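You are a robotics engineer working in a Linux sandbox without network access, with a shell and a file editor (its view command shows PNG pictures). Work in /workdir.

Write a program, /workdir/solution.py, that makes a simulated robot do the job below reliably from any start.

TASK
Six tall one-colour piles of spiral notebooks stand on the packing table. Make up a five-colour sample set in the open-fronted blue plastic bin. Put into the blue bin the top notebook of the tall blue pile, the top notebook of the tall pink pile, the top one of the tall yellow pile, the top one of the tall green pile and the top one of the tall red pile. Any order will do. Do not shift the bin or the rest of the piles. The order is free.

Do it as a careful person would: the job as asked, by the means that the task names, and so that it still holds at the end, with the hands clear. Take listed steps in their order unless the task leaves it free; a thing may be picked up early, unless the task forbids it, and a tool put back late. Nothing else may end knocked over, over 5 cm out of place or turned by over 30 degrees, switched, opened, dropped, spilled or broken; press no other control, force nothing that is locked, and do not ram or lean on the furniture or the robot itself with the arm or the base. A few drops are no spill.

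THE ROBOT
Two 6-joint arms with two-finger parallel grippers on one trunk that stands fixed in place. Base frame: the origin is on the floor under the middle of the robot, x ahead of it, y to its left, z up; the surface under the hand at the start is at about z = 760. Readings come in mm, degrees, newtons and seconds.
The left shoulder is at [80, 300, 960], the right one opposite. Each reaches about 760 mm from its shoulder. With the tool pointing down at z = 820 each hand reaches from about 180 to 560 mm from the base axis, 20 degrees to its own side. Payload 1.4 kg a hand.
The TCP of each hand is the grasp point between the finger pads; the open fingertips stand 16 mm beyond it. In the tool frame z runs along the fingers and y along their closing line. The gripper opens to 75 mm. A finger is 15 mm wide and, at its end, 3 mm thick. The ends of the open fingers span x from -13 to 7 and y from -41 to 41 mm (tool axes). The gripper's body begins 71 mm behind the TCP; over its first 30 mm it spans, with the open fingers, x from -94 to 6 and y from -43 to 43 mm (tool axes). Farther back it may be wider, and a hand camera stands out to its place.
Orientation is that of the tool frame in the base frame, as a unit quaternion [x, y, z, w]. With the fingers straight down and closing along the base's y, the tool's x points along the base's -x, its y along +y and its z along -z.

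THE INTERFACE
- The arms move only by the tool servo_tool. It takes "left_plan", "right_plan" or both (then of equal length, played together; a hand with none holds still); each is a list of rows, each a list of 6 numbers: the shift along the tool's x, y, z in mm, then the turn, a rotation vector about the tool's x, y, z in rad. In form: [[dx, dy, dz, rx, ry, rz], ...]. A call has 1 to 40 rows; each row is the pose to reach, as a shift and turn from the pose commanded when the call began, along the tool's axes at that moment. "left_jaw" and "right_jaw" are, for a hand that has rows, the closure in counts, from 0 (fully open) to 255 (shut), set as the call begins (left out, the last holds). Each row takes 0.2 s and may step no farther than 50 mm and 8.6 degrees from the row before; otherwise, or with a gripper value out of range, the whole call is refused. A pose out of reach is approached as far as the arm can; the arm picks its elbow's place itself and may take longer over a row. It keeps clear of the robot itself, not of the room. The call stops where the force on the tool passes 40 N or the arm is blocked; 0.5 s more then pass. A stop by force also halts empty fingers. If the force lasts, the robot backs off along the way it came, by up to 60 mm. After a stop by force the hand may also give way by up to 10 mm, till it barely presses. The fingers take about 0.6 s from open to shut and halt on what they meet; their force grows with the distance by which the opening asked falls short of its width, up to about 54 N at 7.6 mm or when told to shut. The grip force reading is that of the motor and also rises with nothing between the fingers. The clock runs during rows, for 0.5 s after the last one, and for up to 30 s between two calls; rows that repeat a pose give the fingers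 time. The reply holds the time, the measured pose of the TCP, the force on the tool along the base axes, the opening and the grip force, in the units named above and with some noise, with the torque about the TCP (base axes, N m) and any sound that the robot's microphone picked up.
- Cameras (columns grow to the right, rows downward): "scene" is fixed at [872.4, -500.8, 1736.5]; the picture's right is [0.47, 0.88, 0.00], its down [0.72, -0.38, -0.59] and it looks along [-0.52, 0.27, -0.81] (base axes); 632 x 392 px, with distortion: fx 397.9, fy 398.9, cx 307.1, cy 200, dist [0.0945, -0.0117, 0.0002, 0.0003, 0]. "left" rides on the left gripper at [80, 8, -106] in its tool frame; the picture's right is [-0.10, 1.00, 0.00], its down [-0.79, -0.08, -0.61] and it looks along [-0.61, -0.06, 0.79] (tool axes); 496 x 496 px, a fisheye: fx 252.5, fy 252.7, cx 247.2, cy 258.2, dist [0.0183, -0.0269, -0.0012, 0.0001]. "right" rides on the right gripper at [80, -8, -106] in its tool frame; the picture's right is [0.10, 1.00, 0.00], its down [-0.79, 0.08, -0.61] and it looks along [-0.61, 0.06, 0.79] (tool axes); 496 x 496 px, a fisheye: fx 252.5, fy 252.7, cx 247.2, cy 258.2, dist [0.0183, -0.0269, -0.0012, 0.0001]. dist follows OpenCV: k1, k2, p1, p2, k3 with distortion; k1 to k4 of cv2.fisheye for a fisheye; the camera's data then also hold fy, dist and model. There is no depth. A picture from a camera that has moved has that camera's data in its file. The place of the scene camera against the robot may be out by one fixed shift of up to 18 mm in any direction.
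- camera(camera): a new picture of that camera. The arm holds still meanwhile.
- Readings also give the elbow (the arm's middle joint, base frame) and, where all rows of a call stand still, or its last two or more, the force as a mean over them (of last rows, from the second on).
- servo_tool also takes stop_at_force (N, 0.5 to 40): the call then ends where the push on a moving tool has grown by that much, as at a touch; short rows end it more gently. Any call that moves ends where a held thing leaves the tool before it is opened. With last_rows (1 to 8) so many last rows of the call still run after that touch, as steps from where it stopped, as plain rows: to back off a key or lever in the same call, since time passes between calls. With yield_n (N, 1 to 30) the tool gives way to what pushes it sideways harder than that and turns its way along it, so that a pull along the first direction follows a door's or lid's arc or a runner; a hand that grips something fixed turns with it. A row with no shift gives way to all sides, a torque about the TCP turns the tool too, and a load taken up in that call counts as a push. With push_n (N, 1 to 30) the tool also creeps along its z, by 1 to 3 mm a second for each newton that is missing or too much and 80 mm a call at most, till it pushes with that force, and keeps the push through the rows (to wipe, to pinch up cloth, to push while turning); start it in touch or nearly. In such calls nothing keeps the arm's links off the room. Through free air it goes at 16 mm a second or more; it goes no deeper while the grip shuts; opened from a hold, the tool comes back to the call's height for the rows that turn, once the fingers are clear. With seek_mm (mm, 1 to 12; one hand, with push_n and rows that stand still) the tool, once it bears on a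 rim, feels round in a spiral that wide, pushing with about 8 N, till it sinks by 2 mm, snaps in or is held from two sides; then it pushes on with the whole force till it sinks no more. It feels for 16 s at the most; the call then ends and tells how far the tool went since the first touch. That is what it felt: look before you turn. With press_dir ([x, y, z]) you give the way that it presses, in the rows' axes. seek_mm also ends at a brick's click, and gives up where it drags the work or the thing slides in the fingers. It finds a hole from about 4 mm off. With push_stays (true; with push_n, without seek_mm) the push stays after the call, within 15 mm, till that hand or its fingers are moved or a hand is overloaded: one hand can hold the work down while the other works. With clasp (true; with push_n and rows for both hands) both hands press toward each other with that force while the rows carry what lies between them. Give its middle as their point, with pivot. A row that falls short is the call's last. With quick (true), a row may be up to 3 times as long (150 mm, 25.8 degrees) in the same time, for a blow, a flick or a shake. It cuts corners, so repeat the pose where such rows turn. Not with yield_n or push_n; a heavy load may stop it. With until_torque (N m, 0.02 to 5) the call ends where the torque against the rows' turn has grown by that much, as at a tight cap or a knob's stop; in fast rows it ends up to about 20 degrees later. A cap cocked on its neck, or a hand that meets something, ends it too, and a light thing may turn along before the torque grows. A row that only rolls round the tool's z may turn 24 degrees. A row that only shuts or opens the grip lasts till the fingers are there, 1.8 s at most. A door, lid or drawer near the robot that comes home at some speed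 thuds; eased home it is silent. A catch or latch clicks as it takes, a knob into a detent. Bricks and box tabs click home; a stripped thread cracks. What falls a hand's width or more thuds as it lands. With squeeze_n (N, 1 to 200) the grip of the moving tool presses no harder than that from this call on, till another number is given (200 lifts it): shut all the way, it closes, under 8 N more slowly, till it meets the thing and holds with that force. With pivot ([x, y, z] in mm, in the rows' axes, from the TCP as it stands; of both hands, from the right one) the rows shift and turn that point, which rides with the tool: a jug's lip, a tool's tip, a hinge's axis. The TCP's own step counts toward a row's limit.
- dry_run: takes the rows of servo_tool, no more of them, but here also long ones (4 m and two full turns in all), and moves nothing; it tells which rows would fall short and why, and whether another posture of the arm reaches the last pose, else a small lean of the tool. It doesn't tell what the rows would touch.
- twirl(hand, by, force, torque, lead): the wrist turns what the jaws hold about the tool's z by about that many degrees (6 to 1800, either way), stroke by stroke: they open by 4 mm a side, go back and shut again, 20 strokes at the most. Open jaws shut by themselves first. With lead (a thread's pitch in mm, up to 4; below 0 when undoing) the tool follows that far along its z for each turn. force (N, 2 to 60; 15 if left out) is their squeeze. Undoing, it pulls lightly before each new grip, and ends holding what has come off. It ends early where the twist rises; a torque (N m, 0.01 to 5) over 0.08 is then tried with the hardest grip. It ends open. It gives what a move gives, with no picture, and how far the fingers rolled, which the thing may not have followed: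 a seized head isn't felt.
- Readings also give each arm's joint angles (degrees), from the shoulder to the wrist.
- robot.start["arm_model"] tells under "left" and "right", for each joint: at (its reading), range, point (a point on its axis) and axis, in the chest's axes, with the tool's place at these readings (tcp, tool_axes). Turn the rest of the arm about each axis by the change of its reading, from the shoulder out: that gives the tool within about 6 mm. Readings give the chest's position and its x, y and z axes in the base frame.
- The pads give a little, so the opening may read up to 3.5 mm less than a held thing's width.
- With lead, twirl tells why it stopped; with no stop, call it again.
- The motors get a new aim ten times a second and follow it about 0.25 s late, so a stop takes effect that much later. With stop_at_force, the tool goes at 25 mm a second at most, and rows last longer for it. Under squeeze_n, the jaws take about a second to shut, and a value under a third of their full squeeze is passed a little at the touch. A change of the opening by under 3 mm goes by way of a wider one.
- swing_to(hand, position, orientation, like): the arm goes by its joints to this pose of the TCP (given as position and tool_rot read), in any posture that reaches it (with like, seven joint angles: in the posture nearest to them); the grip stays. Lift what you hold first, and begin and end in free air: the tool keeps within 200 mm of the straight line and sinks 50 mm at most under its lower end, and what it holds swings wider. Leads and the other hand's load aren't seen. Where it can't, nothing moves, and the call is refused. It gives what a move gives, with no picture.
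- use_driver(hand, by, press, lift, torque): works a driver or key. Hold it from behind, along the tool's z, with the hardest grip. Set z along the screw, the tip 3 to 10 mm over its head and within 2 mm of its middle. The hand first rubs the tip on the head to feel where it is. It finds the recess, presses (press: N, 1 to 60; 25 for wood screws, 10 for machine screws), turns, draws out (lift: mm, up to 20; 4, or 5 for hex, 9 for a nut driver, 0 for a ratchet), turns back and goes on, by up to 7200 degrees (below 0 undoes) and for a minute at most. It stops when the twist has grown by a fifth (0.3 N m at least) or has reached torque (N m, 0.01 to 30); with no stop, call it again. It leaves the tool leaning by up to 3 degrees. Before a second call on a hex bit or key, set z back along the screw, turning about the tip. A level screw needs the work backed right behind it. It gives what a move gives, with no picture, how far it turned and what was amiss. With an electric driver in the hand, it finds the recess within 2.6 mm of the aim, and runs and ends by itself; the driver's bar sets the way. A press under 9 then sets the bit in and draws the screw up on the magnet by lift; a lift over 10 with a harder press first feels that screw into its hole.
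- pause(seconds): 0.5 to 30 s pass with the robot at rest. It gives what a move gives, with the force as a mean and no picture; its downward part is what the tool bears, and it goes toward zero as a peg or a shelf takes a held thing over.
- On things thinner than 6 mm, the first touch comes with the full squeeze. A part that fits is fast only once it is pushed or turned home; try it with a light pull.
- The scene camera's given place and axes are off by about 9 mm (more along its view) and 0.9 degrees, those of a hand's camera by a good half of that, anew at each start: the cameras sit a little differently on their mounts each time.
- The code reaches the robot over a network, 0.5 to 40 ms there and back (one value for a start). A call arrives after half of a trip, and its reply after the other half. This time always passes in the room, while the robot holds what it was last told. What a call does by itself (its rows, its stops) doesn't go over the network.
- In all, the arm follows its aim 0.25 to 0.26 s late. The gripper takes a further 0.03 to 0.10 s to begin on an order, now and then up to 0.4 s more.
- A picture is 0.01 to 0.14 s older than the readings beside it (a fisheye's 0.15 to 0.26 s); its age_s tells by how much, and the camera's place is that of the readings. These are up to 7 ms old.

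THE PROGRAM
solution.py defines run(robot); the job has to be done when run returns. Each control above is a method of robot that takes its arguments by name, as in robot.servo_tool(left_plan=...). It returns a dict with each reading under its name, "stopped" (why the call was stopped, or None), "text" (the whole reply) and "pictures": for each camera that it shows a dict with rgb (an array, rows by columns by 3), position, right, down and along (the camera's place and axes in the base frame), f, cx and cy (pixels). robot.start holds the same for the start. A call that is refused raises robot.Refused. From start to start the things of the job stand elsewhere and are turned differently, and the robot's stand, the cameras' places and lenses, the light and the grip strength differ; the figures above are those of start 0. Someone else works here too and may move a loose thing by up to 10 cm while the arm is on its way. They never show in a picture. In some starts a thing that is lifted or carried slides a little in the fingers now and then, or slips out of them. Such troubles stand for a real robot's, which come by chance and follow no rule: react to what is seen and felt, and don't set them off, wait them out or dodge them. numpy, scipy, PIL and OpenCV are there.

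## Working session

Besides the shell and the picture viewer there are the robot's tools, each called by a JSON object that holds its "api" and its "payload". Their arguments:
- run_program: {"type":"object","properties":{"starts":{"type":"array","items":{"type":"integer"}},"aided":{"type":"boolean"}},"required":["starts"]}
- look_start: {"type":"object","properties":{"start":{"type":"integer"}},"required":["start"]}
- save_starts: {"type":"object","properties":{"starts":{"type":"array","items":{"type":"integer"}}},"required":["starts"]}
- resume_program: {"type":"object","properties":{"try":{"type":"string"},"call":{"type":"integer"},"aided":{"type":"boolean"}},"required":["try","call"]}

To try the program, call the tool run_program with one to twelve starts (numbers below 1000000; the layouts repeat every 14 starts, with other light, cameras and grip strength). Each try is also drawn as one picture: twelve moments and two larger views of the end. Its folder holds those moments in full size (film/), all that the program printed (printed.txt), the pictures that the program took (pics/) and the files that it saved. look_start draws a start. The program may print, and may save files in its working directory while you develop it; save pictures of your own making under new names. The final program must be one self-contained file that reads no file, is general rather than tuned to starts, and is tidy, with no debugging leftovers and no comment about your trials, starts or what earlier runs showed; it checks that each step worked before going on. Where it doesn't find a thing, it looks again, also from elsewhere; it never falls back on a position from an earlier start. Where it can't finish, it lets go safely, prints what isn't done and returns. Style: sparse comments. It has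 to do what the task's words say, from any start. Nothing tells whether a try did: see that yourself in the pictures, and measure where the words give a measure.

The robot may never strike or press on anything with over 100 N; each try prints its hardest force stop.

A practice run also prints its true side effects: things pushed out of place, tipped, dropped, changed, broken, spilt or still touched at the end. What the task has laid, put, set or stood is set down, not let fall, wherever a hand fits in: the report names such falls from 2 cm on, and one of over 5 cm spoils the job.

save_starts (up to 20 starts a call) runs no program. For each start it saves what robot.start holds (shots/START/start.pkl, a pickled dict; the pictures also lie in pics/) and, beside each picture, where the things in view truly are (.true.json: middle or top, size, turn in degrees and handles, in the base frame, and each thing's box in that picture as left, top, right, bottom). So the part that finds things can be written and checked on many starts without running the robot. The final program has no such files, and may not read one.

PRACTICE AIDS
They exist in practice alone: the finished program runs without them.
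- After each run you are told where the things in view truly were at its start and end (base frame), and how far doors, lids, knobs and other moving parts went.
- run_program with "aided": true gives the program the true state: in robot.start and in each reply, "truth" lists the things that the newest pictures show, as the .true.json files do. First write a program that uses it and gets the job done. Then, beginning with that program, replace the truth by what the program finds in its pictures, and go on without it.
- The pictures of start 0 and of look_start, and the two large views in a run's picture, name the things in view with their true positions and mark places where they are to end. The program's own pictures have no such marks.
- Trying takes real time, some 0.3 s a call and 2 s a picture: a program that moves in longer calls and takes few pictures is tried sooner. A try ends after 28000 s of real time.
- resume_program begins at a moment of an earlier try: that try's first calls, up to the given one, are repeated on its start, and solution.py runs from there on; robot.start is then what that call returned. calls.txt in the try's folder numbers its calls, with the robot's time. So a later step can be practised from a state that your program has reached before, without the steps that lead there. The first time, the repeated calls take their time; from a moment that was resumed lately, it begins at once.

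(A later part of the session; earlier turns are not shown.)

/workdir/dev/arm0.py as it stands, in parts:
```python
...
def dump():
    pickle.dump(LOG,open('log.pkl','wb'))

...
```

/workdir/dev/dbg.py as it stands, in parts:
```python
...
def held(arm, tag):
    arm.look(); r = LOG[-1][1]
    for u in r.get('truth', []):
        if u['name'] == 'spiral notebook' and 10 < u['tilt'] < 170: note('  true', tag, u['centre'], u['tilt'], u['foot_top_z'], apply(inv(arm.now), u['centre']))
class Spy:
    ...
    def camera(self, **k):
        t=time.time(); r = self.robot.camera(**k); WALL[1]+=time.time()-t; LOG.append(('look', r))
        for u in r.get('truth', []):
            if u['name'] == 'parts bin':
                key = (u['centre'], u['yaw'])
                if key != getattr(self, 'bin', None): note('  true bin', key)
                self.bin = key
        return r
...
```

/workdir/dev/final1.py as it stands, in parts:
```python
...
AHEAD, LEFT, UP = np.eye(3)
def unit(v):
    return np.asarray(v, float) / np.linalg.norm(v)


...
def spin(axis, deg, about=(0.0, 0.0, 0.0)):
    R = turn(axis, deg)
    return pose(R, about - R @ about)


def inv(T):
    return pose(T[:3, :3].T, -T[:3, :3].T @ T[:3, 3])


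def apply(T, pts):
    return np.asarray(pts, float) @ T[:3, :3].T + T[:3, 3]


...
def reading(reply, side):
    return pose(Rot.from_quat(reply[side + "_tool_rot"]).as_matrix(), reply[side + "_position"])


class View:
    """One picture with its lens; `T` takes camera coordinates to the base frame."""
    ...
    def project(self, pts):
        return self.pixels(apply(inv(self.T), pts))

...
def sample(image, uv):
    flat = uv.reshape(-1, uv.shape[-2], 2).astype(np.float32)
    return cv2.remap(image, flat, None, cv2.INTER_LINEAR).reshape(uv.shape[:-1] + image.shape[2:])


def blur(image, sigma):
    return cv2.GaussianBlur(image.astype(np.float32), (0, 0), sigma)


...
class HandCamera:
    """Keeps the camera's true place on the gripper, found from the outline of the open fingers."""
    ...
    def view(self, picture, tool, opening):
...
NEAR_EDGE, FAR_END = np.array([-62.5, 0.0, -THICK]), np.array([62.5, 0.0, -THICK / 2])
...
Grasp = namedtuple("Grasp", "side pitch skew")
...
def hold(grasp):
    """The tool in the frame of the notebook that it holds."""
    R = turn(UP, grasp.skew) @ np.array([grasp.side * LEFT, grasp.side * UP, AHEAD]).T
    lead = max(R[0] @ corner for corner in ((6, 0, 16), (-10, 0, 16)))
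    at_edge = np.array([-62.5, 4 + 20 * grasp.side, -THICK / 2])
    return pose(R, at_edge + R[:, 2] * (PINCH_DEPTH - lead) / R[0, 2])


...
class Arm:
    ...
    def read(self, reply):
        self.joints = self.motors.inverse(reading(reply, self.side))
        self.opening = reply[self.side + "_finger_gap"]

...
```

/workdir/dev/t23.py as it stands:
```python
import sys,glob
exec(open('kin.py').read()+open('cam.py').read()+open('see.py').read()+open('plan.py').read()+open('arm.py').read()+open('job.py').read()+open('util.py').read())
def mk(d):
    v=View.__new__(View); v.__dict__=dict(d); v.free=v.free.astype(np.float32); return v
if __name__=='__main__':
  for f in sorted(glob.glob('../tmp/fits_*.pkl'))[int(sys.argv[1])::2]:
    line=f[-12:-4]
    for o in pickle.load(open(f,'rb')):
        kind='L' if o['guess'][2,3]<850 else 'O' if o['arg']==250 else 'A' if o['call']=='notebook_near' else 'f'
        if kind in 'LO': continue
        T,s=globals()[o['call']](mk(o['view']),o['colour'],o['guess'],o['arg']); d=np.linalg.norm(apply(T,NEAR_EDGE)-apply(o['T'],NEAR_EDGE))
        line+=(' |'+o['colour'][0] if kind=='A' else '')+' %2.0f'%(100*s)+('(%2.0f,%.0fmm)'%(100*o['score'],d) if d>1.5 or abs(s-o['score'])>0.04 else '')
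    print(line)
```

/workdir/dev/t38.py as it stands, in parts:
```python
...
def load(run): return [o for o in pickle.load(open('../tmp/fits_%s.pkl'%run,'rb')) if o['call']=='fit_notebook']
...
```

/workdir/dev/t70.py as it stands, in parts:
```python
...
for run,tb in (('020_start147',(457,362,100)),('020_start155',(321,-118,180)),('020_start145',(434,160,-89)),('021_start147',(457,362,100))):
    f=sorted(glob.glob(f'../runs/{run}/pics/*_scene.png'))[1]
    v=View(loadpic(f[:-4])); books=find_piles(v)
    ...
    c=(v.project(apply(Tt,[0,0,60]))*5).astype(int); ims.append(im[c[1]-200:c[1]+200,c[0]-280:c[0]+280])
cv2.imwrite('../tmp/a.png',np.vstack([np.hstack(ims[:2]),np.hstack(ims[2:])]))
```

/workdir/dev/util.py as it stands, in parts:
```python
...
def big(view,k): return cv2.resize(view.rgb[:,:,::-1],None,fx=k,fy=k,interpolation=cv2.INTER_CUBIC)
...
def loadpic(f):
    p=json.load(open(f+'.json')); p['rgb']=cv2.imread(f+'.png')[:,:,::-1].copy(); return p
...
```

View /workdir/tmp/a.png

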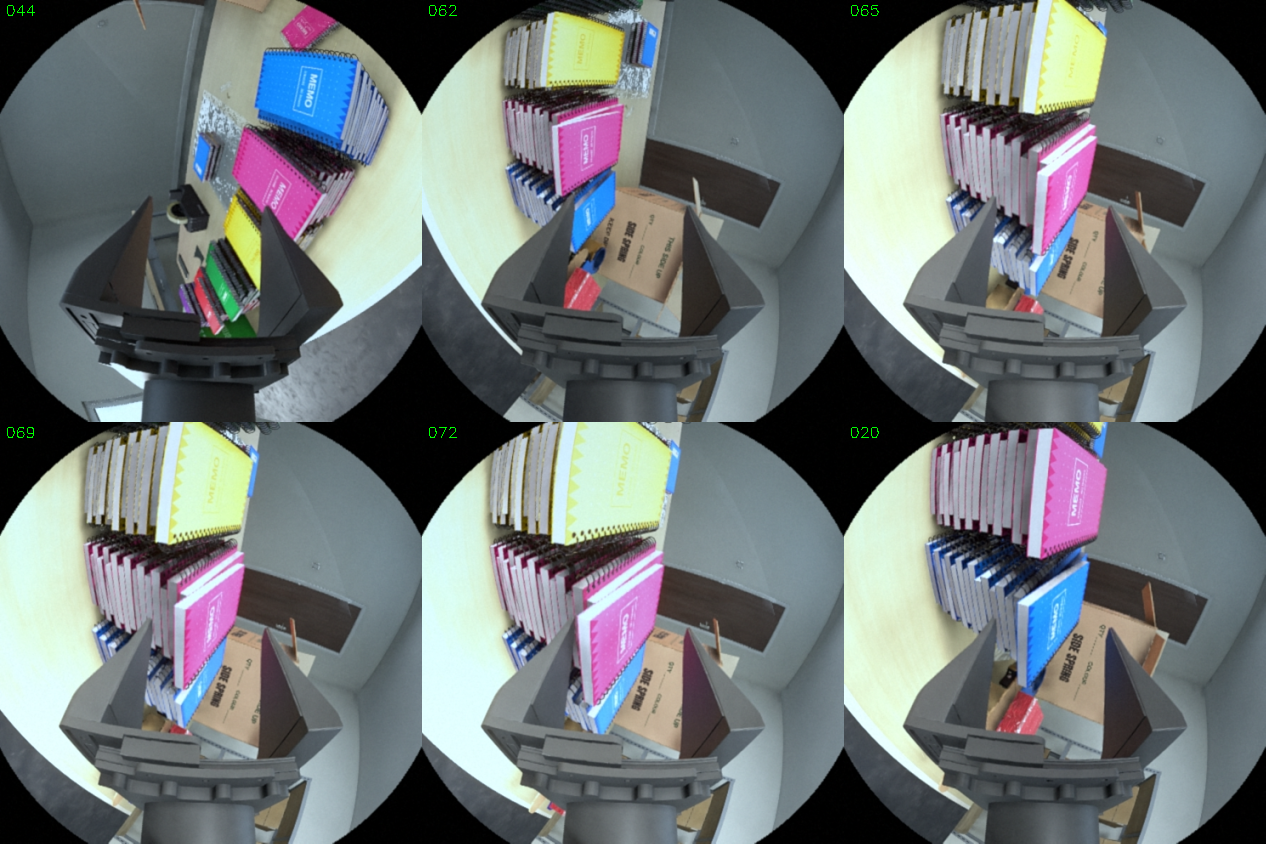

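```bash
cd /workdir/dev; cat > t71.py <<'E'
__name__='x'; exec(open('t23.py').read())
import re,os
out=[]
for d in sorted(glob.glob('../runs/*/')):
    if not os.path.exists(d+'log.pkl') or not os.path.exists(d+'notes.txt') or int(d.split('/')[2][:3])<8: continue
    L=pickle.load(open(d+'log.pkl','rb')); grasps=[]; last=None
    for line in open(d+'notes.txt'):
        m=re.match(r'above (\w+) (\w+) \((-?\d+), (-?\d+), (-?\d+)\)',line)
        if m: last=(m[1],m[2],tuple(map(int,m.groups()[2:])))
        if line.startswith('gap'): grasps.append(last)
    st=L[0][1]
    if 'pictures' not in st or len(st['pictures'])<3: continue
    cams={s:HandCamera(st['pictures'][s],reading(st,s)) for s in ('left','right')}; op={s:75 for s in cams}
    for s in cams: cams[s].view(st['pictures'][s],reading(st,s),75)
    k=-1; n=0
    for i,(kind,r) in enumerate(L[1:],1):
        if kind=='move':
            for s in cams:
                op[s]=r[s+'_finger_gap']
                if r['order'].get(s+'_jaw')==255: k+=1
        else:
            s=list(r['pictures'])[0]
            if s=='scene': continue
            p=r['pictures'][s]; tool=View(p).T@inv(cams[s].given)
            v=cams[s].view(p,tool,op[s])
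            if 5<op[s]<12 and k<len(grasps) and grasps[k]:
                out.append(dict(run=d.split('/')[2],i=i,k=k,side=s,colour=grasps[k][0],grasp=grasps[k][2],mount=cams[s].mount,tool=tool,pic=p,opening=op[s],truth=r.get('truth'))); n+=1
    if d.split('/')[2]=='021_start155':
        for f in ('029','031','080','086','090','092','101','104'):
            p=loadpic('../runs/020_start155/pics/%s_right'%f); tool=View(p).T@inv(cams['right'].given)
            out.append(dict(run='020_start155',i=int(f),k=int(f>'04'),side='right',colour='pink' if f>'04' else 'blue',grasp=(1,25,0),mount=cams['right'].mount,tool=tool,pic=p,opening=7.6,truth=None))
    print(d,n,len(grasps),k+1,flush=True)
pickle.dump(out,open('../tmp/held.pkl','wb')); print(len(out))
E
time python3 t71.py | tail -70 | awk '{printf "%s %s %s %s; ", $1,$2,$3,$4}' | sed 's#../runs/##g'; df -h /workdir | tail -1
```

```text
/dev/vda        252G  6.9G   75G   9% /Traceback (most recent call last):
  File "/workdir/dev/t71.py", line 20, in <module>
    if r['order'].get(s+'_jaw')==255: k+=1
       ~^^^^^^^^^
KeyError: 'order'

real	0m0.871s
user	0m0.860s
sys	0m0.195s
```

```bash
cd /workdir/dev; sed -i "s/    st=L\[0\]\[1\]/    st=L[0][1]\n    if any(k=='move' and 'order' not in r for k,r in L): continue/" t71.py; time python3 t71.py | tail -70 | awk '{printf "%s %s %s %s; ", $1,$2,$3,$4}' | sed 's#../runs/##g'
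```

```text
009_start0/ 25 5 5; 009_start7/ 11 3 3; 010_start10/ 0 0 0; 010_start12/ 25 5 5; 010_start13/ 5 1 1; 010_start2/ 25 5 5; 010_start5/ 25 5 5; 010_start6/ 25 5 5; 010_start8/ 25 5 5; 010_start9/ 25 5 5; 013_start101/ 20 5 5; 013_start103/ 20 5 5; 013_start104/ 20 7 7; 013_start105/ 20 5 5; 013_start106/ 20 5 5; 013_start107/ 20 5 5; 013_start108/ 20 5 5; 013_start110/ 20 5 5; 013_start111/ 20 5 5; 013_start112/ 21 5 5; 013_start113/ 20 5 5; 013_start114/ 20 5 5; 018_start115/ 18 6 6; 018_start117/ 20 5 5; 018_start118/ 20 5 5; 018_start119/ 16 5 5; 018_start120/ 20 5 5; 018_start121/ 20 5 5; 018_start122/ 0 0 0; 018_start124/ 20 5 5; 018_start125/ 20 5 5; 018_start126/ 20 5 5; 018_start127/ 20 6 6; 018_start128/ 21 5 5; 019_start119/ 20 5 5; 019_start122/ 20 5 5; 019_start133/ 20 5 5; 019_start136/ 20 5 5; 019_start139/ 20 5 5; 019_start140/ 20 6 6; 019_start141/ 20 5 5; 019_start142/ 20 5 5; 021_start145/ 20 5 5; 021_start147/ 22 5 5; 021_start148/ 16 4 4; 021_start155/ 20 5 5; 893   ; 
real	2m14.060s
user	2m8.256s
sys	0m14.355s
```

```bash
cd /workdir/dev; cat > t72.py <<'E'
__name__='x'; exec(open('t23.py').read())
H=pickle.load(open('../tmp/held.pkl','rb'))
from collections import Counter
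print(Counter(h['grasp'][::2] for h in H))
import random; random.seed(int(sys.argv[1]))
sel=random.sample([h for h in H if h['grasp'][0]==1],12)+random.sample([h for h in H if h['grasp'][0]==-1],12)
ims=[]
for h in sel:
    v=View(h['pic']); v.T=h['mount']; im=big(v,2); B=inv(hold(Grasp(*h['grasp'])))
    for p in product((-62.5,62.5),(-35,41),(0,-8)):
        u=(v.project(apply(B,p))+0.5)*2; cv2.circle(im,(int(u[0]),int(u[1])),2,(0,0,255),-1)
    c=int(v.project(np.array([0,0,60.]))[0]*2)
    im=im[220:720,c-52:c+52].copy(); cv2.putText(im,h['run'][9:]+' %d'%h['i'],(2,12),0,0.4,(0,255,0)); cv2.putText(im,str(h['grasp'][::2]),(2,26),0,0.4,(0,255,0)); ims.append(im)
cv2.imwrite('../tmp/a.png',np.vstack([np.hstack(ims[:12]),np.hstack(ims[12:])]))
E
python3 t72.py 1
```

```text
Counter({(1, 0): 443, (-1, 0): 188, (-1, 20): 111, (1, -10): 73, (-1, 10): 66, (-1, 30): 8, (1, -20): 4})
```

View /workdir/tmp/a.png

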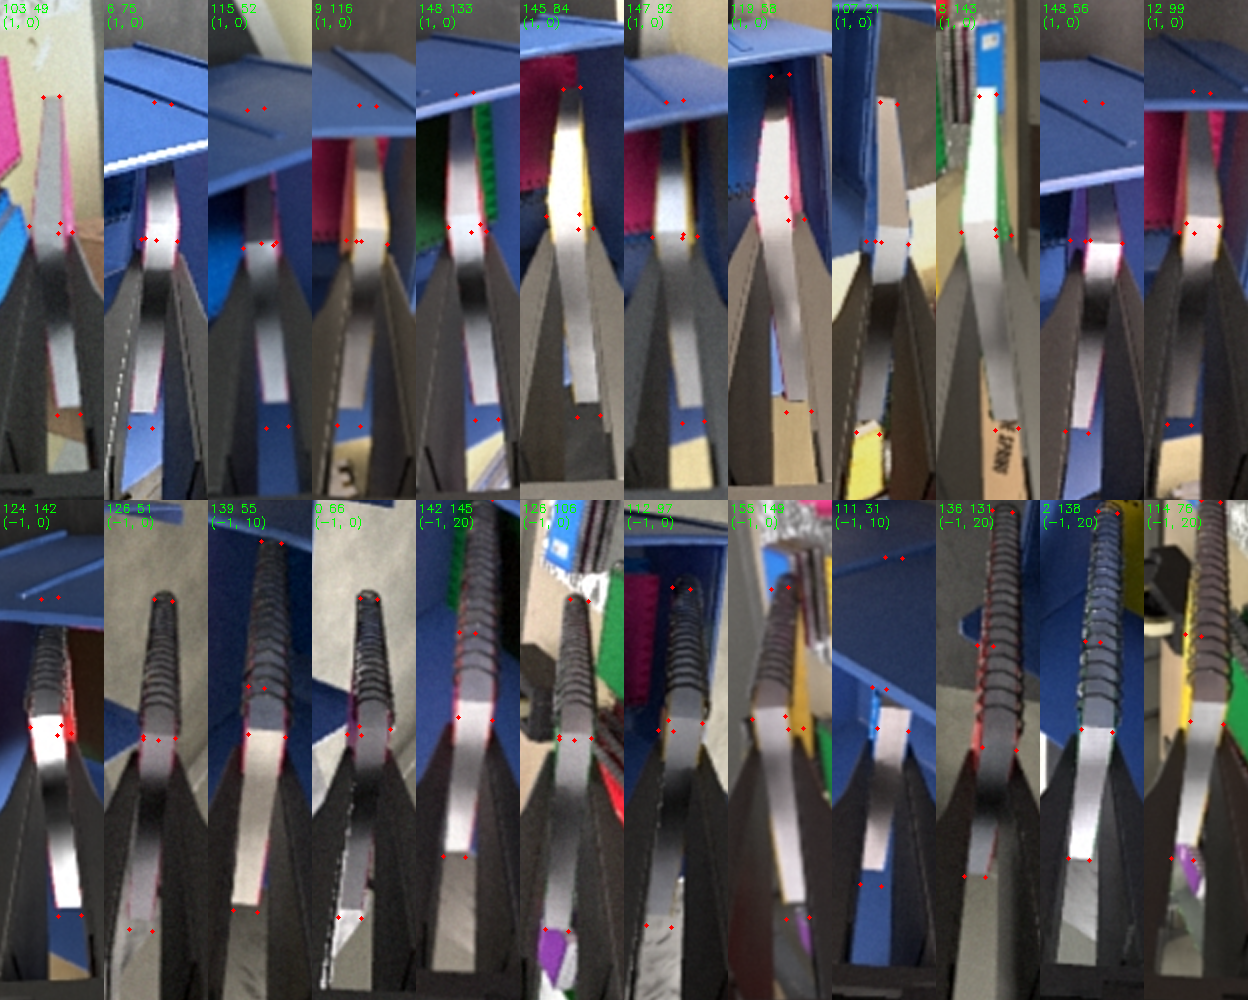

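```bash
cd /workdir && cat > solution.py <<'E'
def run(robot):
    s = robot.start
    print({k: s[k] for k in s if k.startswith("right_") and k[6:] in ("position", "ft_force", "torque", "finger_gap")})
    r = robot.camera(camera="scene")
    print([(u["name"], u["centre"], u["yaw"], u.get("tilt")) for u in r["truth"] if u["name"] == "parts bin" or (u["name"] == "spiral notebook" and u["centre"][0] < 500)])
E
```

```text
(no output)
```

{"api": "resume_program", "payload": {"try": "020_start155", "call": 64, "aided": true}}

```text
start 155: the program ran to its end; ended at 164 s after 1 calls; force stops 0; side effects: blue bin was pushed out of place; pink notebook is still touched; pink notebook cover is still touched; picture: runs/022_start155/film.png
truly, at the start (base frame, mm): spiral notebook middle [715.0, -175.0, 906.0], turned 90.0 degrees; parts bin middle [321.0, -118.0, 822.0], turned 180.0 degrees; spiral notebook middle [720.0, -72.0, 906.0], turned 90.0 degrees; spiral notebook middle [715.0, 42.0, 896.0], turned 90.0 degrees; spiral notebook middle [719.0, 272.0, 924.0], turned 90.0 degrees; spiral notebook middle [714.0, 162.0, 916.0], turned 90.0 degrees; far ear of the mailer box flap middle [572.0, -399.0, 826.0], turned to 0.0 degrees (shut 95.0, open 0.0); mailer box flap middle [681.0, -395.0, 826.0], turned to 0.1 degrees (shut 100.0, open 0.0); notebook cover middle [719.0, 276.0, 928.0], turned to -0.0 degrees (shut 0.0, open 185.0); notebook cover middle [714.0, 167.0, 919.0], turned to -0.0 degrees (shut 0.0, open 185.0); notebook cover middle [715.0, -170.0, 910.0], turned to -0.0 degrees (shut 0.0, open 185.0); stiff spiral notebook middle [744.0, 286.0, 870.0], turned -92.0 degrees; stiff spiral notebook middle [743.0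, 270.0, 896.0], turned 88.0 degrees; spiral notebook middle [744.0, 286.0, 905.0], turned -94.0 degrees; notebook cover middle [744.0, 281.0, 909.0], turned to -0.0 degrees (shut 0.0, open 185.0); spiral notebook middle [743.0, 269.0, 913.0], turned 86.0 degrees
truly, at the end (base frame, mm): spiral notebook middle [252.0, -77.0, 769.0], turned 168.0 degrees; parts bin middle [270.0, -126.0, 822.0], turned 171.0 degrees; spiral notebook middle [285.0, -23.0, 879.0], turned -167.0 degrees; spiral notebook middle [715.0, 42.0, 896.0], turned 90.0 degrees; spiral notebook middle [719.0, 272.0, 924.0], turned 90.0 degrees; spiral notebook middle [714.0, 162.0, 916.0], turned 90.0 degrees; notebook cover middle [280.0, -20.0, 882.0], turned to -0.0 degrees (shut 0.0, open 185.0); notebook cover middle [247.0, -76.0, 773.0], turned to -0.0 degrees (shut 0.0, open 185.0); binding coil middle [689.0, 558.0, 886.0], turned -176.0 degrees; binding coil middle [704.0, 559.0, 886.0], turned -176.0 degrees; ream of copy paper middle [699.0, 567.0, 842.0], turned 93.0 degrees; copy paper box middle [699.0, 567.0, 844.0], turned 93.0 degrees; notebook cover middle [719.0, 276.0, 928.0], turned to -0.0 degrees (shut 0.0, open 185.0); notebook cover middle [715.0, 46.0, 900.0], turned to -0.0 degrees (shut 0.0, open 185.0); binding coil middle [742.0, 507.0, 874.0], turned 94.0 degrees; binding coil middle [742.0, 520.0, 874.0], turned 94.0 degrees
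truly, parts that move: far ear of the mailer box flap turns from 95 (shut) to 0 (open) degrees: 0 at the start, 0 to 0 on the way, 0 at the end; mailer box flap turns from 100 (shut) to 0 (open) degrees: 0.1 at the start, 0.1 to 0.1 on the way, 0.1 at the end; notebook cover turns from 0 (shut) to 185 (open) degrees: -0 at the start, -0 to -0 on the way, -0 at the end; notebook cover turns from 0 (shut) to 185 (open) degrees: -0 at the start, -0 to -0 on the way, -0 at the end; notebook cover turns from 0 (shut) to 185 (open) degrees: -0 at the start, -0 to -0 on the way, -0 at the end; notebook cover turns from 0 (shut) to 185 (open) degrees: -0 at the start, -0 to -0 on the way, -0 at the end; notebook cover turns from 0 (shut) to 185 (open) degrees: -0 at the start, -0 to -0 on the way, -0 at the end; notebook cover turns from 0 (shut) to 185 (open) degrees: -0 at the start, -0 to -0 on the way, -0 at the end
{'right_position': [295.8, -58.6, 948.2], 'right_ft_force': [3.0, 0.5, 4.4], 'right_torque': [0.25, 0.13, 0.05], 'right_finger_gap': 7.6}
[('spiral notebook', [252.0, -77.0, 769.0], 168.0, 1), ('parts bin', [270.0, -126.0, 822.0], 171.0, 0), ('spiral notebook', [285.0, -23.0, 879.0], -167.0, 66)]
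```

```bash
cd /workdir/runs/022_start155; ls film pics; python3 - <<'E'
import cv2,glob,numpy as np
fs=sorted(glob.glob('film/*.png'))[-2:]+['../020_start155/film/06_160s.png']
ims=[cv2.imread(f) for f in fs]; print([i.shape for i in ims])
h,w=ims[0].shape[:2]
ims=[cv2.resize(i[int(h*0.15):int(h*0.7),int(w*0.25):int(w*0.58)],None,fx=3,fy=3,interpolation=cv2.INTER_CUBIC) for i in ims[1:][::-1]]
cv2.imwrite('/workdir/tmp/a.png',np.hstack(ims))
E
```

```text
film:
00_0s.png
01_10s.png
02_25s.png
03_31s.png
04_46s.png
05_58s.png
06_99s.png
07_118s.png
08_134s.png
09_142s.png
10_160s.png
11_164s.png

pics:
084_scene.json
084_scene.png
[(400, 640, 3), (400, 640, 3), (400, 640, 3)]
```

View /workdir/tmp/a.png

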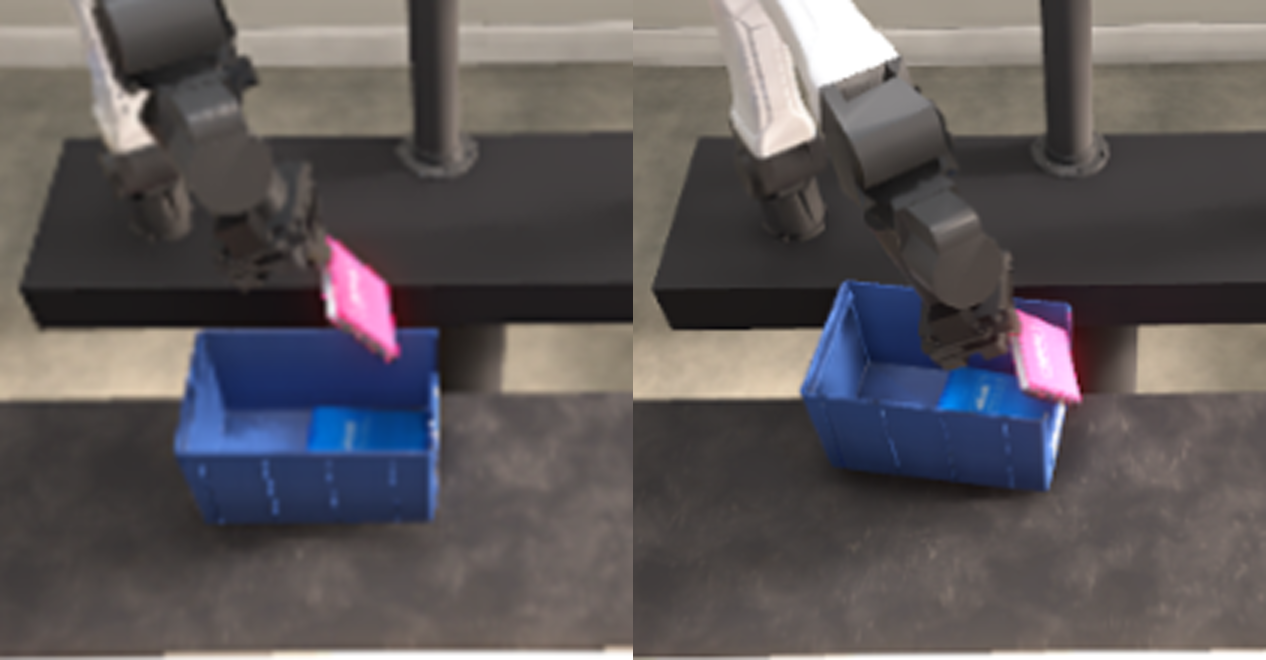

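```bash
cd /workdir/dev; cat > sw.py <<'E'
def swivelled(grip, deg):
    return grip @ spin(LEFT, -deg, (-2.0, 0.0, 8.0))


def swivel_scores(view, tool, grip, angles):
    image = np.log(blur(view.rgb, 0.6) + 12)
    spiral = apply(grip @ inv(tool), view.T[:3, 3])[1] < 0
    y, half = (-38.0, 5.0) if spiral else (41.0, 4.0)
    share = np.linspace(0, 1, 50)[:, None, None]
    out = []
    for deg in angles:
        best = []
        for sway in (-4.5, -3, -1.5, 0, 1.5, 3, 4.5):
            ends = [[(x, y, -4 + s + side * half) for side in (-1, 1)] for x, s in ((-45, 0.15 * sway), (62.5, sway))]
            near, far = view.project(apply(tool @ inv(swivelled(grip, deg)), ends))
            length, ahead, across = np.linalg.norm((far - near).mean(0)), unit((far - near).mean(0)), unit(far[1] - far[0])
            rims = near + (far - near) * share
            outward = 1.7 * np.array([-across, across])
            sides = np.linalg.norm(sample(image, rims + outward) - sample(image, rims - outward), axis=-1)
            tip = far.mean(0) + np.array([-2, 0, 2])[:, None] * across
            end = np.linalg.norm(sample(image, tip[None] + 2 * ahead) - sample(image, tip[None] - 2 * ahead), axis=-1).min()
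            best.append(length * (np.minimum(sides / P[0], 1).prod(1).mean() - P[1]) + P[2] * min(end / P[0], 1))
        out.append(max(best))
    return np.array(out)
P = [0.25, 0.45, 8]
E
cat > t73.py <<'E'
__name__='x'; exec(open('t23.py').read()); exec(open('sw.py').read())
H=pickle.load(open('../tmp/held.pkl','rb'))
for h in H:
    h['foot']=apply(h['tool']@inv(hold(Grasp(*h['grasp']))),FAR_END)[2]
H=[h for h in H if h['foot']>880]
pickle.dump(H,open('../tmp/held_high.pkl','wb'))
A=np.arange(-30,41,2.0); res=[]
for h in H:
    v=View(h['pic']); v.T=h['mount']; s=swivel_scores(v,np.eye(4),hold(Grasp(*h['grasp'])),A)
    res.append((A[s.argmax()],s.max()-s[np.abs(A)<=4].max()))
res=np.array(res); side=np.array([h['grasp'][0] for h in H])
for sd in (1,-1): print(sd,dict(zip(*[x.tolist() for x in np.unique(res[side==sd,0],return_counts=True)])))
pickle.dump(res,open('../tmp/res.pkl','wb'))
for h,r in zip(H,res):
    if abs(r[0])>6: print(h['run'],h['i'],h['colour'],h['grasp'],r)
E
time python3 t73.py
```

```text
1 {-16.0: 1, -14.0: 1, -12.0: 1, -10.0: 1, -8.0: 1, -6.0: 1, -4.0: 2, -2.0: 14, 0.0: 76, 2.0: 32, 4.0: 13, 6.0: 3, 8.0: 5, 10.0: 1, 12.0: 1, 14.0: 2, 16.0: 4, 18.0: 30, 20.0: 18, 22.0: 14, 24.0: 7, 26.0: 4, 28.0: 4, 30.0: 1, 32.0: 1, 34.0: 3, 40.0: 9}
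-1 {-4.0: 1, -2.0: 5, 0.0: 30, 2.0: 34, 4.0: 10, 6.0: 4, 8.0: 3, 10.0: 2, 12.0: 2, 14.0: 1, 16.0: 8, 18.0: 9, 20.0: 8, 22.0: 7, 24.0: 4, 26.0: 15, 28.0: 8, 30.0: 10, 32.0: 4, 34.0: 1, 36.0: 2, 38.0: 6, 40.0: 7}
009_start0 100 yellow (-1, 25, 10) [20.  21.4]
009_start0 135 green (-1, 25, 0) [30.  17.7]
009_start0 169 red (-1, 15, 20) [20.   8.9]
009_start0 171 red (-1, 15, 20) [26.   2.1]
009_start7 91 yellow (1, 25, 0) [14.   0.6]
010_start12 128 green (-1, 25, 0) [40.  40.7]
010_start12 165 red (-1, 25, 0) [22.  9.]
010_start13 25 blue (-1, 25, 10) [40.  11.1]
010_start2 25 blue (-1, 25, 20) [28.  18.5]
010_start2 59 pink (-1, 25, 20) [26.  13.1]
010_start2 61 pink (-1, 25, 20) [36.   7.5]
010_start2 96 yellow (-1, 25, 20) [28.  27.4]
010_start2 98 yellow (-1, 25, 20) [32. 12.]
010_start2 177 red (-1, 25, 20) [18.   1.1]
010_start5 25 blue (1, 20, -10) [28.  24.9]
010_start5 59 pink (1, 25, 0) [22.  19.1]
010_start5 92 yellow (1, 25, 0) [40.   2.4]
010_start5 94 yellow (1, 25, 0) [22.   3.7]
010_start5 127 green (1, 25, 0) [22.   6.1]
010_start5 129 green (1, 25, 0) [22.  16.4]
010_start5 166 red (1, 25, 0) [8.  3.8]
010_start5 168 red (1, 25, 0) [20.  19.2]
010_start6 23 blue (1, 25, 0) [20.  14.2]
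010_start6 67 pink (1, 25, 0) [20.  10.8]
010_start6 104 yellow (1, 25, 0) [20.  22.2]
010_start6 134 green (1, 25, -10) [32.  25.9]
010_start6 166 red (1, 25, -10) [40.  15.4]
010_start6 168 red (1, 25, -10) [18.   2.4]
010_start8 25 blue (1, 25, 0) [-14.    9.1]
010_start8 66 pink (1, 25, 0) [18.   1.1]
010_start8 110 yellow (1, 35, -10) [24.   2.7]
010_start8 143 green (1, 25, 0) [18.  16.2]
010_start8 145 green (1, 25, 0) [22.   6.3]
010_start8 178 red (1, 25, -10) [8.  1.7]
010_start9 144 green (-1, 25, 0) [38.  23.2]
010_start9 146 green (-1, 25, 0) [26.   0.3]
013_start101 23 blue (-1, 25, 0) [26.   3.4]
013_start101 53 pink (1, 25, 0) [18.   8.1]
013_start101 80 yellow (1, 25, 0) [24.   0.6]
013_start101 108 green (1, 25, 0) [20.  13.8]
013_start103 21 blue (-1, 25, 10) [26.  22.3]
013_start103 51 pink (1, 25, 0) [18. 16.]
013_start103 76 yellow (1, 25, 0) [28.   3.6]
013_start103 78 yellow (1, 25, 0) [20.  2.]
013_start103 104 green (1, 25, 0) [18.  3.]
013_start103 106 green (1, 25, 0) [18.  16.6]
013_start103 133 red (1, 25, 0) [22.  19.1]
013_start104 25 blue (1, 25, 0) [16.  11.9]
013_start104 54 pink (1, 25, 0) [22.   7.2]
013_start104 84 yellow (1, 25, 0) [40.  11.1]
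013_start104 86 yellow (1, 25, 0) [20.  17.1]
013_start104 110 green (1, 25, -10) [26.  24.9]
013_start104 112 green (1, 25, -10) [26.   1.1]
013_start105 49 pink (1, 25, 0) [20.  16.1]
013_start105 74 yellow (1, 25, 0) [40.   4.9]
013_start105 76 yellow (1, 25, 0) [18.  18.6]
013_start105 102 green (1, 25, 0) [18.   8.5]
013_start105 104 green (1, 25, 0) [20.   7.1]
013_start105 131 red (1, 25, 0) [18.   8.2]
013_start106 22 blue (1, 25, 0) [20.  10.3]
013_start106 52 pink (1, 20, 0) [18.  14.1]
013_start106 83 yellow (1, 25, -10) [24.   6.6]
013_start106 111 green (1, 25, 0) [20.  18.1]
013_start106 139 red (1, 25, -10) [22.   3.5]
013_start107 77 yellow (1, 15, 0) [-8.  5.]
013_start107 106 green (-1, 25, 0) [34.  30.8]
013_start108 49 pink (-1, 25, 0) [18.  18.6]
013_start108 72 yellow (-1, 25, 0) [38.  13.3]
013_start108 74 yellow (-1, 25, 0) [20.  16.9]
013_start108 101 green (-1, 25, 0) [30.  22.5]
013_start108 103 green (-1, 25, 0) [16.  17.8]
013_start108 131 red (-1, 20, 20) [20.   2.2]
013_start110 21 blue (1, 25, 0) [8.  5.3]
013_start110 23 blue (1, 25, 0) [ 8.  11.2]
013_start110 49 pink (1, 25, 0) [40.   3.9]
013_start110 108 green (-1, 25, 0) [38.  12.9]
013_start110 138 red (-1, 25, 0) [26.   8.6]
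013_start111 24 blue (-1, 25, 10) [28.  26.5]
013_start111 48 pink (-1, 25, 10) [16.   3.1]
013_start111 50 pink (-1, 25, 10) [38.  34.8]
013_start111 77 yellow (-1, 25, 10) [16.  16.7]
013_start111 79 yellow (-1, 25, 10) [40.   8.4]
013_start111 106 green (-1, 25, 10) [40.  15.3]
013_start111 108 green (-1, 25, 10) [26.  20.5]
013_start111 137 red (-1, 15, 20) [20.   5.2]
013_start111 139 red (-1, 15, 20) [28.  32.9]
013_start112 58 pink (1, 15, 0) [20.   6.7]
013_start112 91 yellow (-1, 25, 0) [10.   5.8]
013_start112 119 green (-1, 25, 0) [26.  16.1]
013_start112 148 red (-1, 25, 20) [18.   2.9]
013_start113 23 blue (1, 25, 0) [18.   1.7]
013_start113 49 pink (1, 25, 0) [10.   3.1]
013_start113 106 green (-1, 25, 0) [28.  25.7]
013_start114 49 pink (-1, 25, 20) [30.  13.5]
013_start114 76 yellow (-1, 25, 20) [26.  20.8]
013_start114 78 yellow (-1, 25, 20) [32.  15.6]
013_start114 105 green (-1, 25, 20) [16.   8.2]
013_start114 136 red (-1, 25, 20) [24.   7.7]
018_start115 45 pink (1, 25, 0) [16.  14.9]
018_start115 87 yellow (-1, 30, 0) [22. 19.]
018_start115 89 yellow (-1, 30, 0) [26.  22.4]
018_start115 114 green (1, 25, 0) [22.  16.8]
018_start115 143 red (1, 25, 0) [18.  11.1]
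018_start117 23 blue (-1, 25, 10) [28.  13.4]
018_start117 54 pink (1, 25, 0) [18.  17.4]
018_start117 108 green (1, 25, 0) [28. 16.]
018_start117 110 green (1, 25, 0) [22.  12.1]
018_start117 141 red (1, 25, 0) [24.   4.5]
018_start118 21 blue (1, 25, 0) [24.  13.5]
018_start118 57 pink (1, 25, 0) [22.   6.4]
018_start118 82 yellow (1, 25, -10) [40.   1.6]
018_start119 56 pink (1, 25, 0) [18.  13.3]
018_start119 89 green (1, 25, 0) [26.  16.6]
018_start119 91 green (1, 25, 0) [18. 10.]
018_start119 118 red (1, 25, 0) [16.   4.1]
018_start120 50 pink (1, 20, 0) [20.   5.1]
018_start120 77 yellow (1, 25, -10) [-12.    6.1]
018_start120 105 green (1, 25, 0) [18.  14.7]
018_start120 107 green (1, 25, 0) [18.  16.2]
018_start120 133 red (1, 25, -10) [18.   7.3]
018_start121 108 green (-1, 25, 0) [38.  27.8]
018_start121 110 green (-1, 25, 0) [26.  16.1]
018_start121 139 red (-1, 25, 0) [22.   2.3]
018_start124 105 green (-1, 25, 0) [24.  15.7]
018_start124 107 green (-1, 25, 0) [26.   6.9]
018_start125 22 blue (-1, 25, 10) [38.  11.7]
018_start125 51 pink (-1, 25, 10) [40. 21.]
018_start125 77 yellow (-1, 25, 10) [12.  17.6]
018_start125 79 yellow (-1, 25, 10) [40.  18.6]
018_start125 105 green (-1, 25, 10) [32.  12.3]
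018_start125 107 green (-1, 25, 10) [16.  12.8]
018_start125 135 red (-1, 20, 30) [14.   1.5]
018_start125 137 red (-1, 20, 30) [8.  1.5]
018_start126 25 blue (1, 35, 0) [-10.    4.9]
018_start126 78 yellow (-1, 25, 0) [28.  15.8]
018_start126 106 green (-1, 25, 0) [30.  22.6]
018_start127 21 blue (1, 25, 0) [18.   1.1]
018_start127 48 pink (1, 25, 0) [20.   0.3]
018_start127 88 yellow (1, 20, 0) [14.  4.]
018_start127 117 green (-1, 25, 0) [30.   1.9]
018_start127 119 green (-1, 25, 0) [30.  17.7]
018_start128 28 blue (-1, 25, 20) [26.  17.6]
018_start128 56 pink (-1, 25, 20) [16.  5.]
018_start128 58 pink (-1, 25, 20) [30.   2.7]
018_start128 87 yellow (-1, 25, 20) [22.  23.6]
018_start128 117 green (-1, 25, 20) [22.   1.6]
018_start128 146 red (-1, 25, 20) [18.  10.6]
019_start119 55 pink (1, 25, 0) [18.  12.2]
019_start119 81 yellow (1, 25, 0) [30.  24.5]
019_start119 83 yellow (1, 25, 0) [18.  14.5]
019_start119 107 green (1, 25, 0) [24.  10.1]
019_start119 109 green (1, 25, 0) [18.  12.7]
019_start119 140 red (1, 25, 0) [16.  11.7]
019_start122 54 pink (-1, 25, 0) [18.  18.5]
019_start122 78 yellow (-1, 25, 0) [10.   5.9]
019_start122 80 yellow (-1, 25, 0) [18.  18.6]
019_start122 106 green (-1, 20, 0) [18.   7.5]
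019_start122 108 green (-1, 20, 0) [16.  16.6]
019_start122 135 red (-1, 20, 20) [8.  2.9]
019_start133 54 yellow (1, 25, 0) [40.   4.4]
019_start133 56 yellow (1, 25, 0) [18.  14.6]
019_start133 81 green (1, 25, 0) [12.  16.9]
019_start133 83 green (1, 25, 0) [20.  20.7]
019_start133 110 red (1, 25, 0) [18.  15.7]
019_start133 139 pink (-1, 25, 0) [20.   8.6]
019_start136 48 pink (-1, 25, 0) [20.   9.8]
019_start136 75 yellow (-1, 25, 0) [16.  16.7]
019_start136 103 green (-1, 25, 0) [30.  29.2]
019_start136 105 green (-1, 25, 0) [18.  17.9]
019_start136 129 red (-1, 15, 20) [8.  0.1]
019_start139 26 blue (-1, 25, 10) [22.  22.9]
019_start139 52 pink (-1, 25, 10) [22.  11.2]
019_start139 76 yellow (-1, 25, 10) [28.  16.8]
019_start139 78 yellow (-1, 25, 10) [24.  17.7]
019_start139 107 green (-1, 25, 10) [36.  15.1]
019_start139 109 green (-1, 25, 10) [26.  13.6]
019_start139 139 red (-1, 15, 30) [20.   9.1]
019_start139 141 red (-1, 15, 30) [26.   4.6]
019_start140 74 yellow (-1, 25, 0) [12.   2.6]
019_start140 104 green (-1, 25, 0) [30.  17.8]
019_start140 154 red (-1, 20, 20) [18.   1.4]
019_start141 46 pink (1, 25, 0) [40.   7.9]
019_start141 48 pink (1, 25, 0) [18.   1.7]
019_start141 74 yellow (1, 20, 0) [34.   8.9]
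019_start141 76 yellow (1, 20, 0) [22.  10.4]
019_start141 103 green (-1, 25, 0) [32.  29.9]
019_start142 105 green (-1, 25, 20) [40.  10.9]
019_start142 107 green (-1, 25, 20) [30. 21.]
019_start142 138 red (-1, 25, 20) [24.  7.]
021_start145 25 blue (1, 20, -10) [24.  21.3]
021_start145 56 pink (1, 20, 0) [22.   4.2]
021_start145 111 green (1, 25, 0) [20.   4.6]
021_start145 138 red (1, 25, 0) [8.  1.4]
021_start145 140 red (1, 25, 0) [18.   5.7]
021_start147 58 pink (1, 25, 0) [20.  19.9]
021_start147 83 yellow (1, 25, 0) [40. 15.]
021_start147 85 yellow (1, 25, 0) [20.  17.4]
021_start147 109 green (1, 25, 0) [18.  14.7]
021_start147 111 green (1, 25, 0) [22.  21.3]
021_start147 138 red (1, 25, 0) [18.  11.3]
021_start148 96 green (1, 25, -10) [26. 18.]
021_start148 125 red (1, 25, 0) [18.  15.8]
020_start155 80 pink (1, 25, 0) [28.  34.6]
020_start155 90 pink (1, 25, 0) [34.  58.6]
020_start155 92 pink (1, 25, 0) [34.  57.1]
020_start155 101 pink (1, 25, 0) [-16.    6.5]
real	0m15.738s
user	0m14.328s
sys	0m1.528s
```

```bash
cd /workdir/dev; cat > t74.py <<'E'
__name__='x'; exec(open('t23.py').read()); exec(open('sw.py').read())
H=pickle.load(open('../tmp/held_high.pkl','rb')); res=pickle.load(open('../tmp/res.pkl','rb'))
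import random; random.seed(int(sys.argv[1]))
bad=[i for i in range(len(H)) if abs(res[i][0])>6]
sel=(random.sample(bad,24) if len(bad)>24 else bad); ims=[]
for i in sel:
    h=H[i]; v=View(h['pic']); v.T=h['mount']; im=big(v,2); g=hold(Grasp(*h['grasp']))
    for deg,col in ((0,(0,0,255)),(res[i][0],(0,255,0))):
        for z in (5,-13):
            u=(v.project(apply(inv(swivelled(g,deg)),(62.5,41 if h['grasp'][0]>0 else -38,z)))+0.5)*2; cv2.circle(im,(int(u[0]),int(u[1])),2,col,-1)
    c=int(v.project(np.array([0,0,60.]))[0]*2)
    im=im[90:520,c-52:c+52].copy(); cv2.putText(im,h['run'][9:]+' %d'%h['i'],(2,12),0,0.4,(0,255,0)); cv2.putText(im,'%d %.0f'%tuple(res[i][:2]),(2,26),0,0.4,(0,255,0)); ims.append(im)
while len(ims)<24: ims.append(ims[0]*0)
cv2.imwrite('../tmp/a.png',np.vstack([np.hstack(ims[:12]),np.hstack(ims[12:])]))
E
python3 t74.py 1
```

```text
(no output)
```

View /workdir/tmp/a.png

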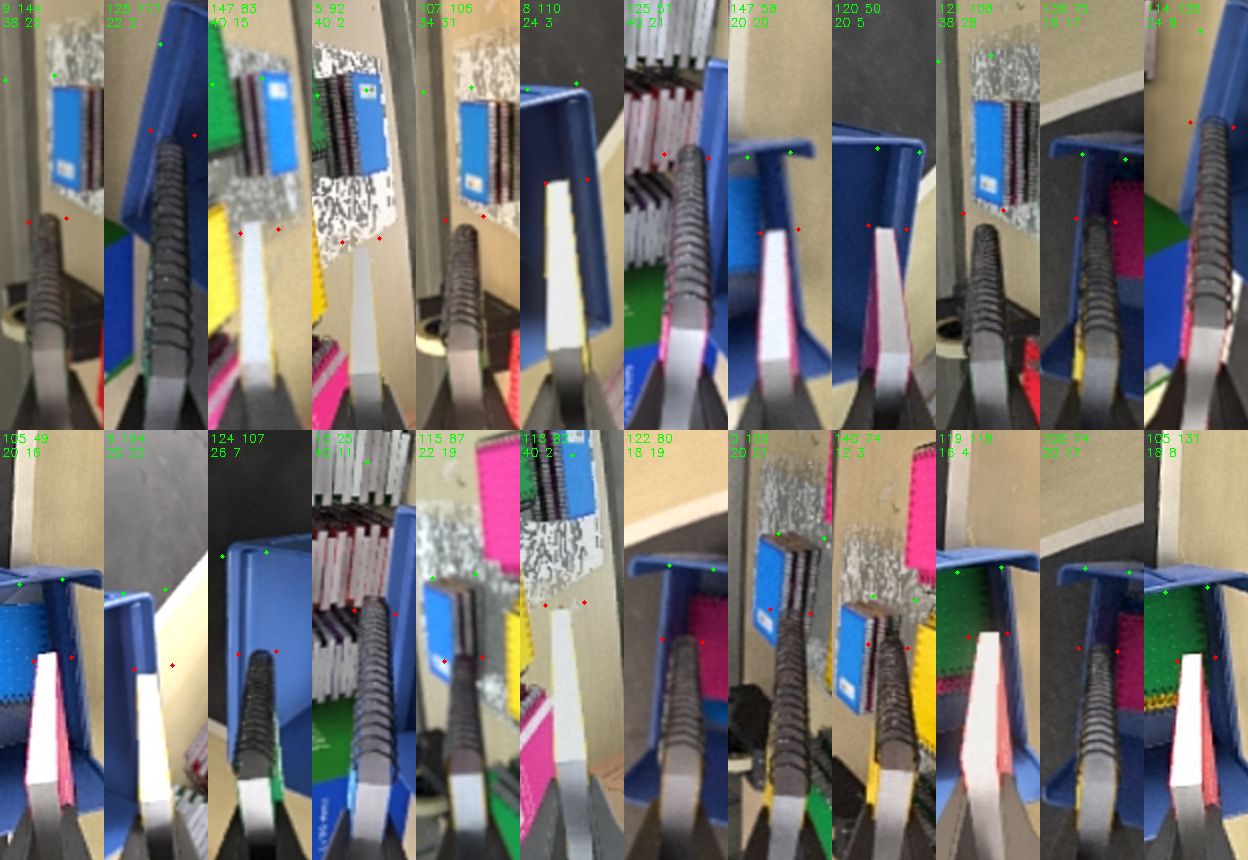

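```bash
cd /workdir/dev; cat > sw.py <<'E'
def swivelled(grip, deg):
    return grip @ spin(LEFT, -deg, (-2.0, 0.0, 8.0))


def swivel_scores(view, tool, grip, angles):
    image = np.log(blur(view.rgb, 0.8) + 12)
    spiral = apply(grip @ inv(tool), view.T[:3, 3])[1] < 0
    y, half = (-38.0, 5.0) if spiral else (41.0, 4.0)
    share = np.linspace(0, 1, 50)[:, None, None]

    def score(deg, sway):
        ends = [[(x, y, -4 + s + side * half) for side in (-1, 1)] for x, s in ((-52, 0.1 * sway), (62.5, sway))]
        near, far = view.project(apply(tool @ inv(swivelled(grip, deg)), ends))
        run, across = (far - near).mean(0), unit(far[1] - far[0])
        rims, outward = near + (far - near) * share, 1.8 * np.array([-across, across])
        inside, outside = sample(image, rims - outward), sample(image, rims + outward)
        middle = sample(image, rims.mean(1, keepdims=True))[:, 0]
        own = np.median(middle[:16], 0)

        def alike(colours):
            d = colours - own
            return np.exp(-d.var(-1) / P[0] ** 2 - (d.mean(-1) / P[1]) ** 2)

        edged = np.minimum(np.linalg.norm(inside - outside, axis=-1) / P[2], 1).mean(1)
        tip = far.mean(0) + np.array([-1.5, 1.5])[:, None] * across
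        end = np.linalg.norm(sample(image, tip[None] + 2 * unit(run)) - sample(image, tip[None] - 2 * unit(run)), axis=-1).min()
        return np.linalg.norm(run) * ((alike(middle) * edged).mean() - P[3]) + P[4] * min(end / P[2], 1)

    return np.array([max(score(deg, sway) for sway in (-4.5, -3, -1.5, 0, 1.5, 3, 4.5)) for deg in angles])
P = [0.12, 0.7, 0.25, 0.4, 4]
E
cat > t73.py <<'E'
__name__='x'; exec(open('t23.py').read()); exec(open('sw.py').read())
H=pickle.load(open('../tmp/held_high.pkl','rb'))
if len(sys.argv)>1: P=eval(sys.argv[1])
seen=set()
for h in H:
    key=(h['run'],h['k']); h['away']=key not in seen and h['run'][:3]!='020'; seen.add(key)
A=np.arange(-16,41,2.0); res=[]
for h in H:
    v=View(h['pic']); v.T=h['mount']; s=swivel_scores(v,np.eye(4),hold(Grasp(*h['grasp'])),A)
    res.append((A[s.argmax()],s.max()-s[np.abs(A)<=4].max(),s.max()))
res=np.array(res); side=np.array([h['grasp'][0] for h in H]); away=np.array([h['away'] for h in H])
for aw in (False,True):
  for sd in (1,-1): print(aw,sd,{int(a):int(b) for a,b in zip(*np.unique(res[(side==sd)&(away==aw),0],return_counts=True))})
pickle.dump(res,open('../tmp/res.pkl','wb'))
print([(h['run'][9:],h['i'],int(r[0]),round(r[1],1)) for h,r in zip(H,res) if abs(r[0])>6 and not h['away']][:40])
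E
time python3 t73.py | sed 's/np.float64//g'; python3 t74.py 1
```

```text
False 1 {-16: 1, -14: 1, -6: 1, -4: 1, -2: 11, 0: 56, 2: 41, 4: 7, 6: 1, 8: 1, 18: 1, 20: 1, 24: 2, 26: 1, 34: 2}
False -1 {-4: 6, -2: 19, 0: 33, 2: 13, 4: 1, 6: 1, 14: 1, 16: 3, 18: 1, 20: 3, 24: 1, 26: 1, 28: 1, 30: 1, 32: 1, 36: 2, 40: 3}
True 1 {-6: 1, -4: 1, -2: 6, 0: 36, 2: 32, 4: 1, 6: 3, 8: 5, 10: 4, 14: 8, 16: 3, 18: 2, 20: 1, 22: 3, 26: 2, 28: 1, 36: 2, 38: 3, 40: 8}
True -1 {-2: 6, 0: 20, 2: 13, 4: 7, 6: 2, 8: 1, 10: 4, 12: 4, 14: 2, 16: 3, 20: 3, 22: 2, 26: 2, 30: 6, 32: 3, 36: 2, 38: 1, 40: 9}
[('13', 25, 24, (10.4)), ('8', 25, -14, (9.5)), ('110', 23, 8, (8.6)), ('111', 24, 36, (15.2)), ('111', 50, 40, (24.1)), ('111', 79, 20, (10.8)), ('111', 108, 28, (17.8)), ('112', 58, 20, (11.0)), ('125', 22, 40, (7.0)), ('125', 51, 40, (18.4)), ('125', 79, 14, (7.4)), ('125', 107, 16, (15.8)), ('126', 25, 24, (0.5)), ('126', 138, 30, (7.2)), ('128', 28, 16, (10.0)), ('122', 137, 32, (9.6)), ('133', 23, 18, (0.6)), ('136', 22, 16, (3.7)), ('136', 131, 36, (11.1)), ('139', 52, 20, (6.2)), ('139', 78, 20, (7.2)), ('140', 21, 24, (0.8)), ('140', 156, 26, (6.9)), ('155', 48, 18, (1.6)), ('155', 80, 26, (35.4)), ('155', 90, 34, (51.8)), ('155', 92, 34, (50.2)), ('155', 101, -16, (3.5))]
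real	0m18.393s
user	0m17.528s
sys	0m0.870s
```

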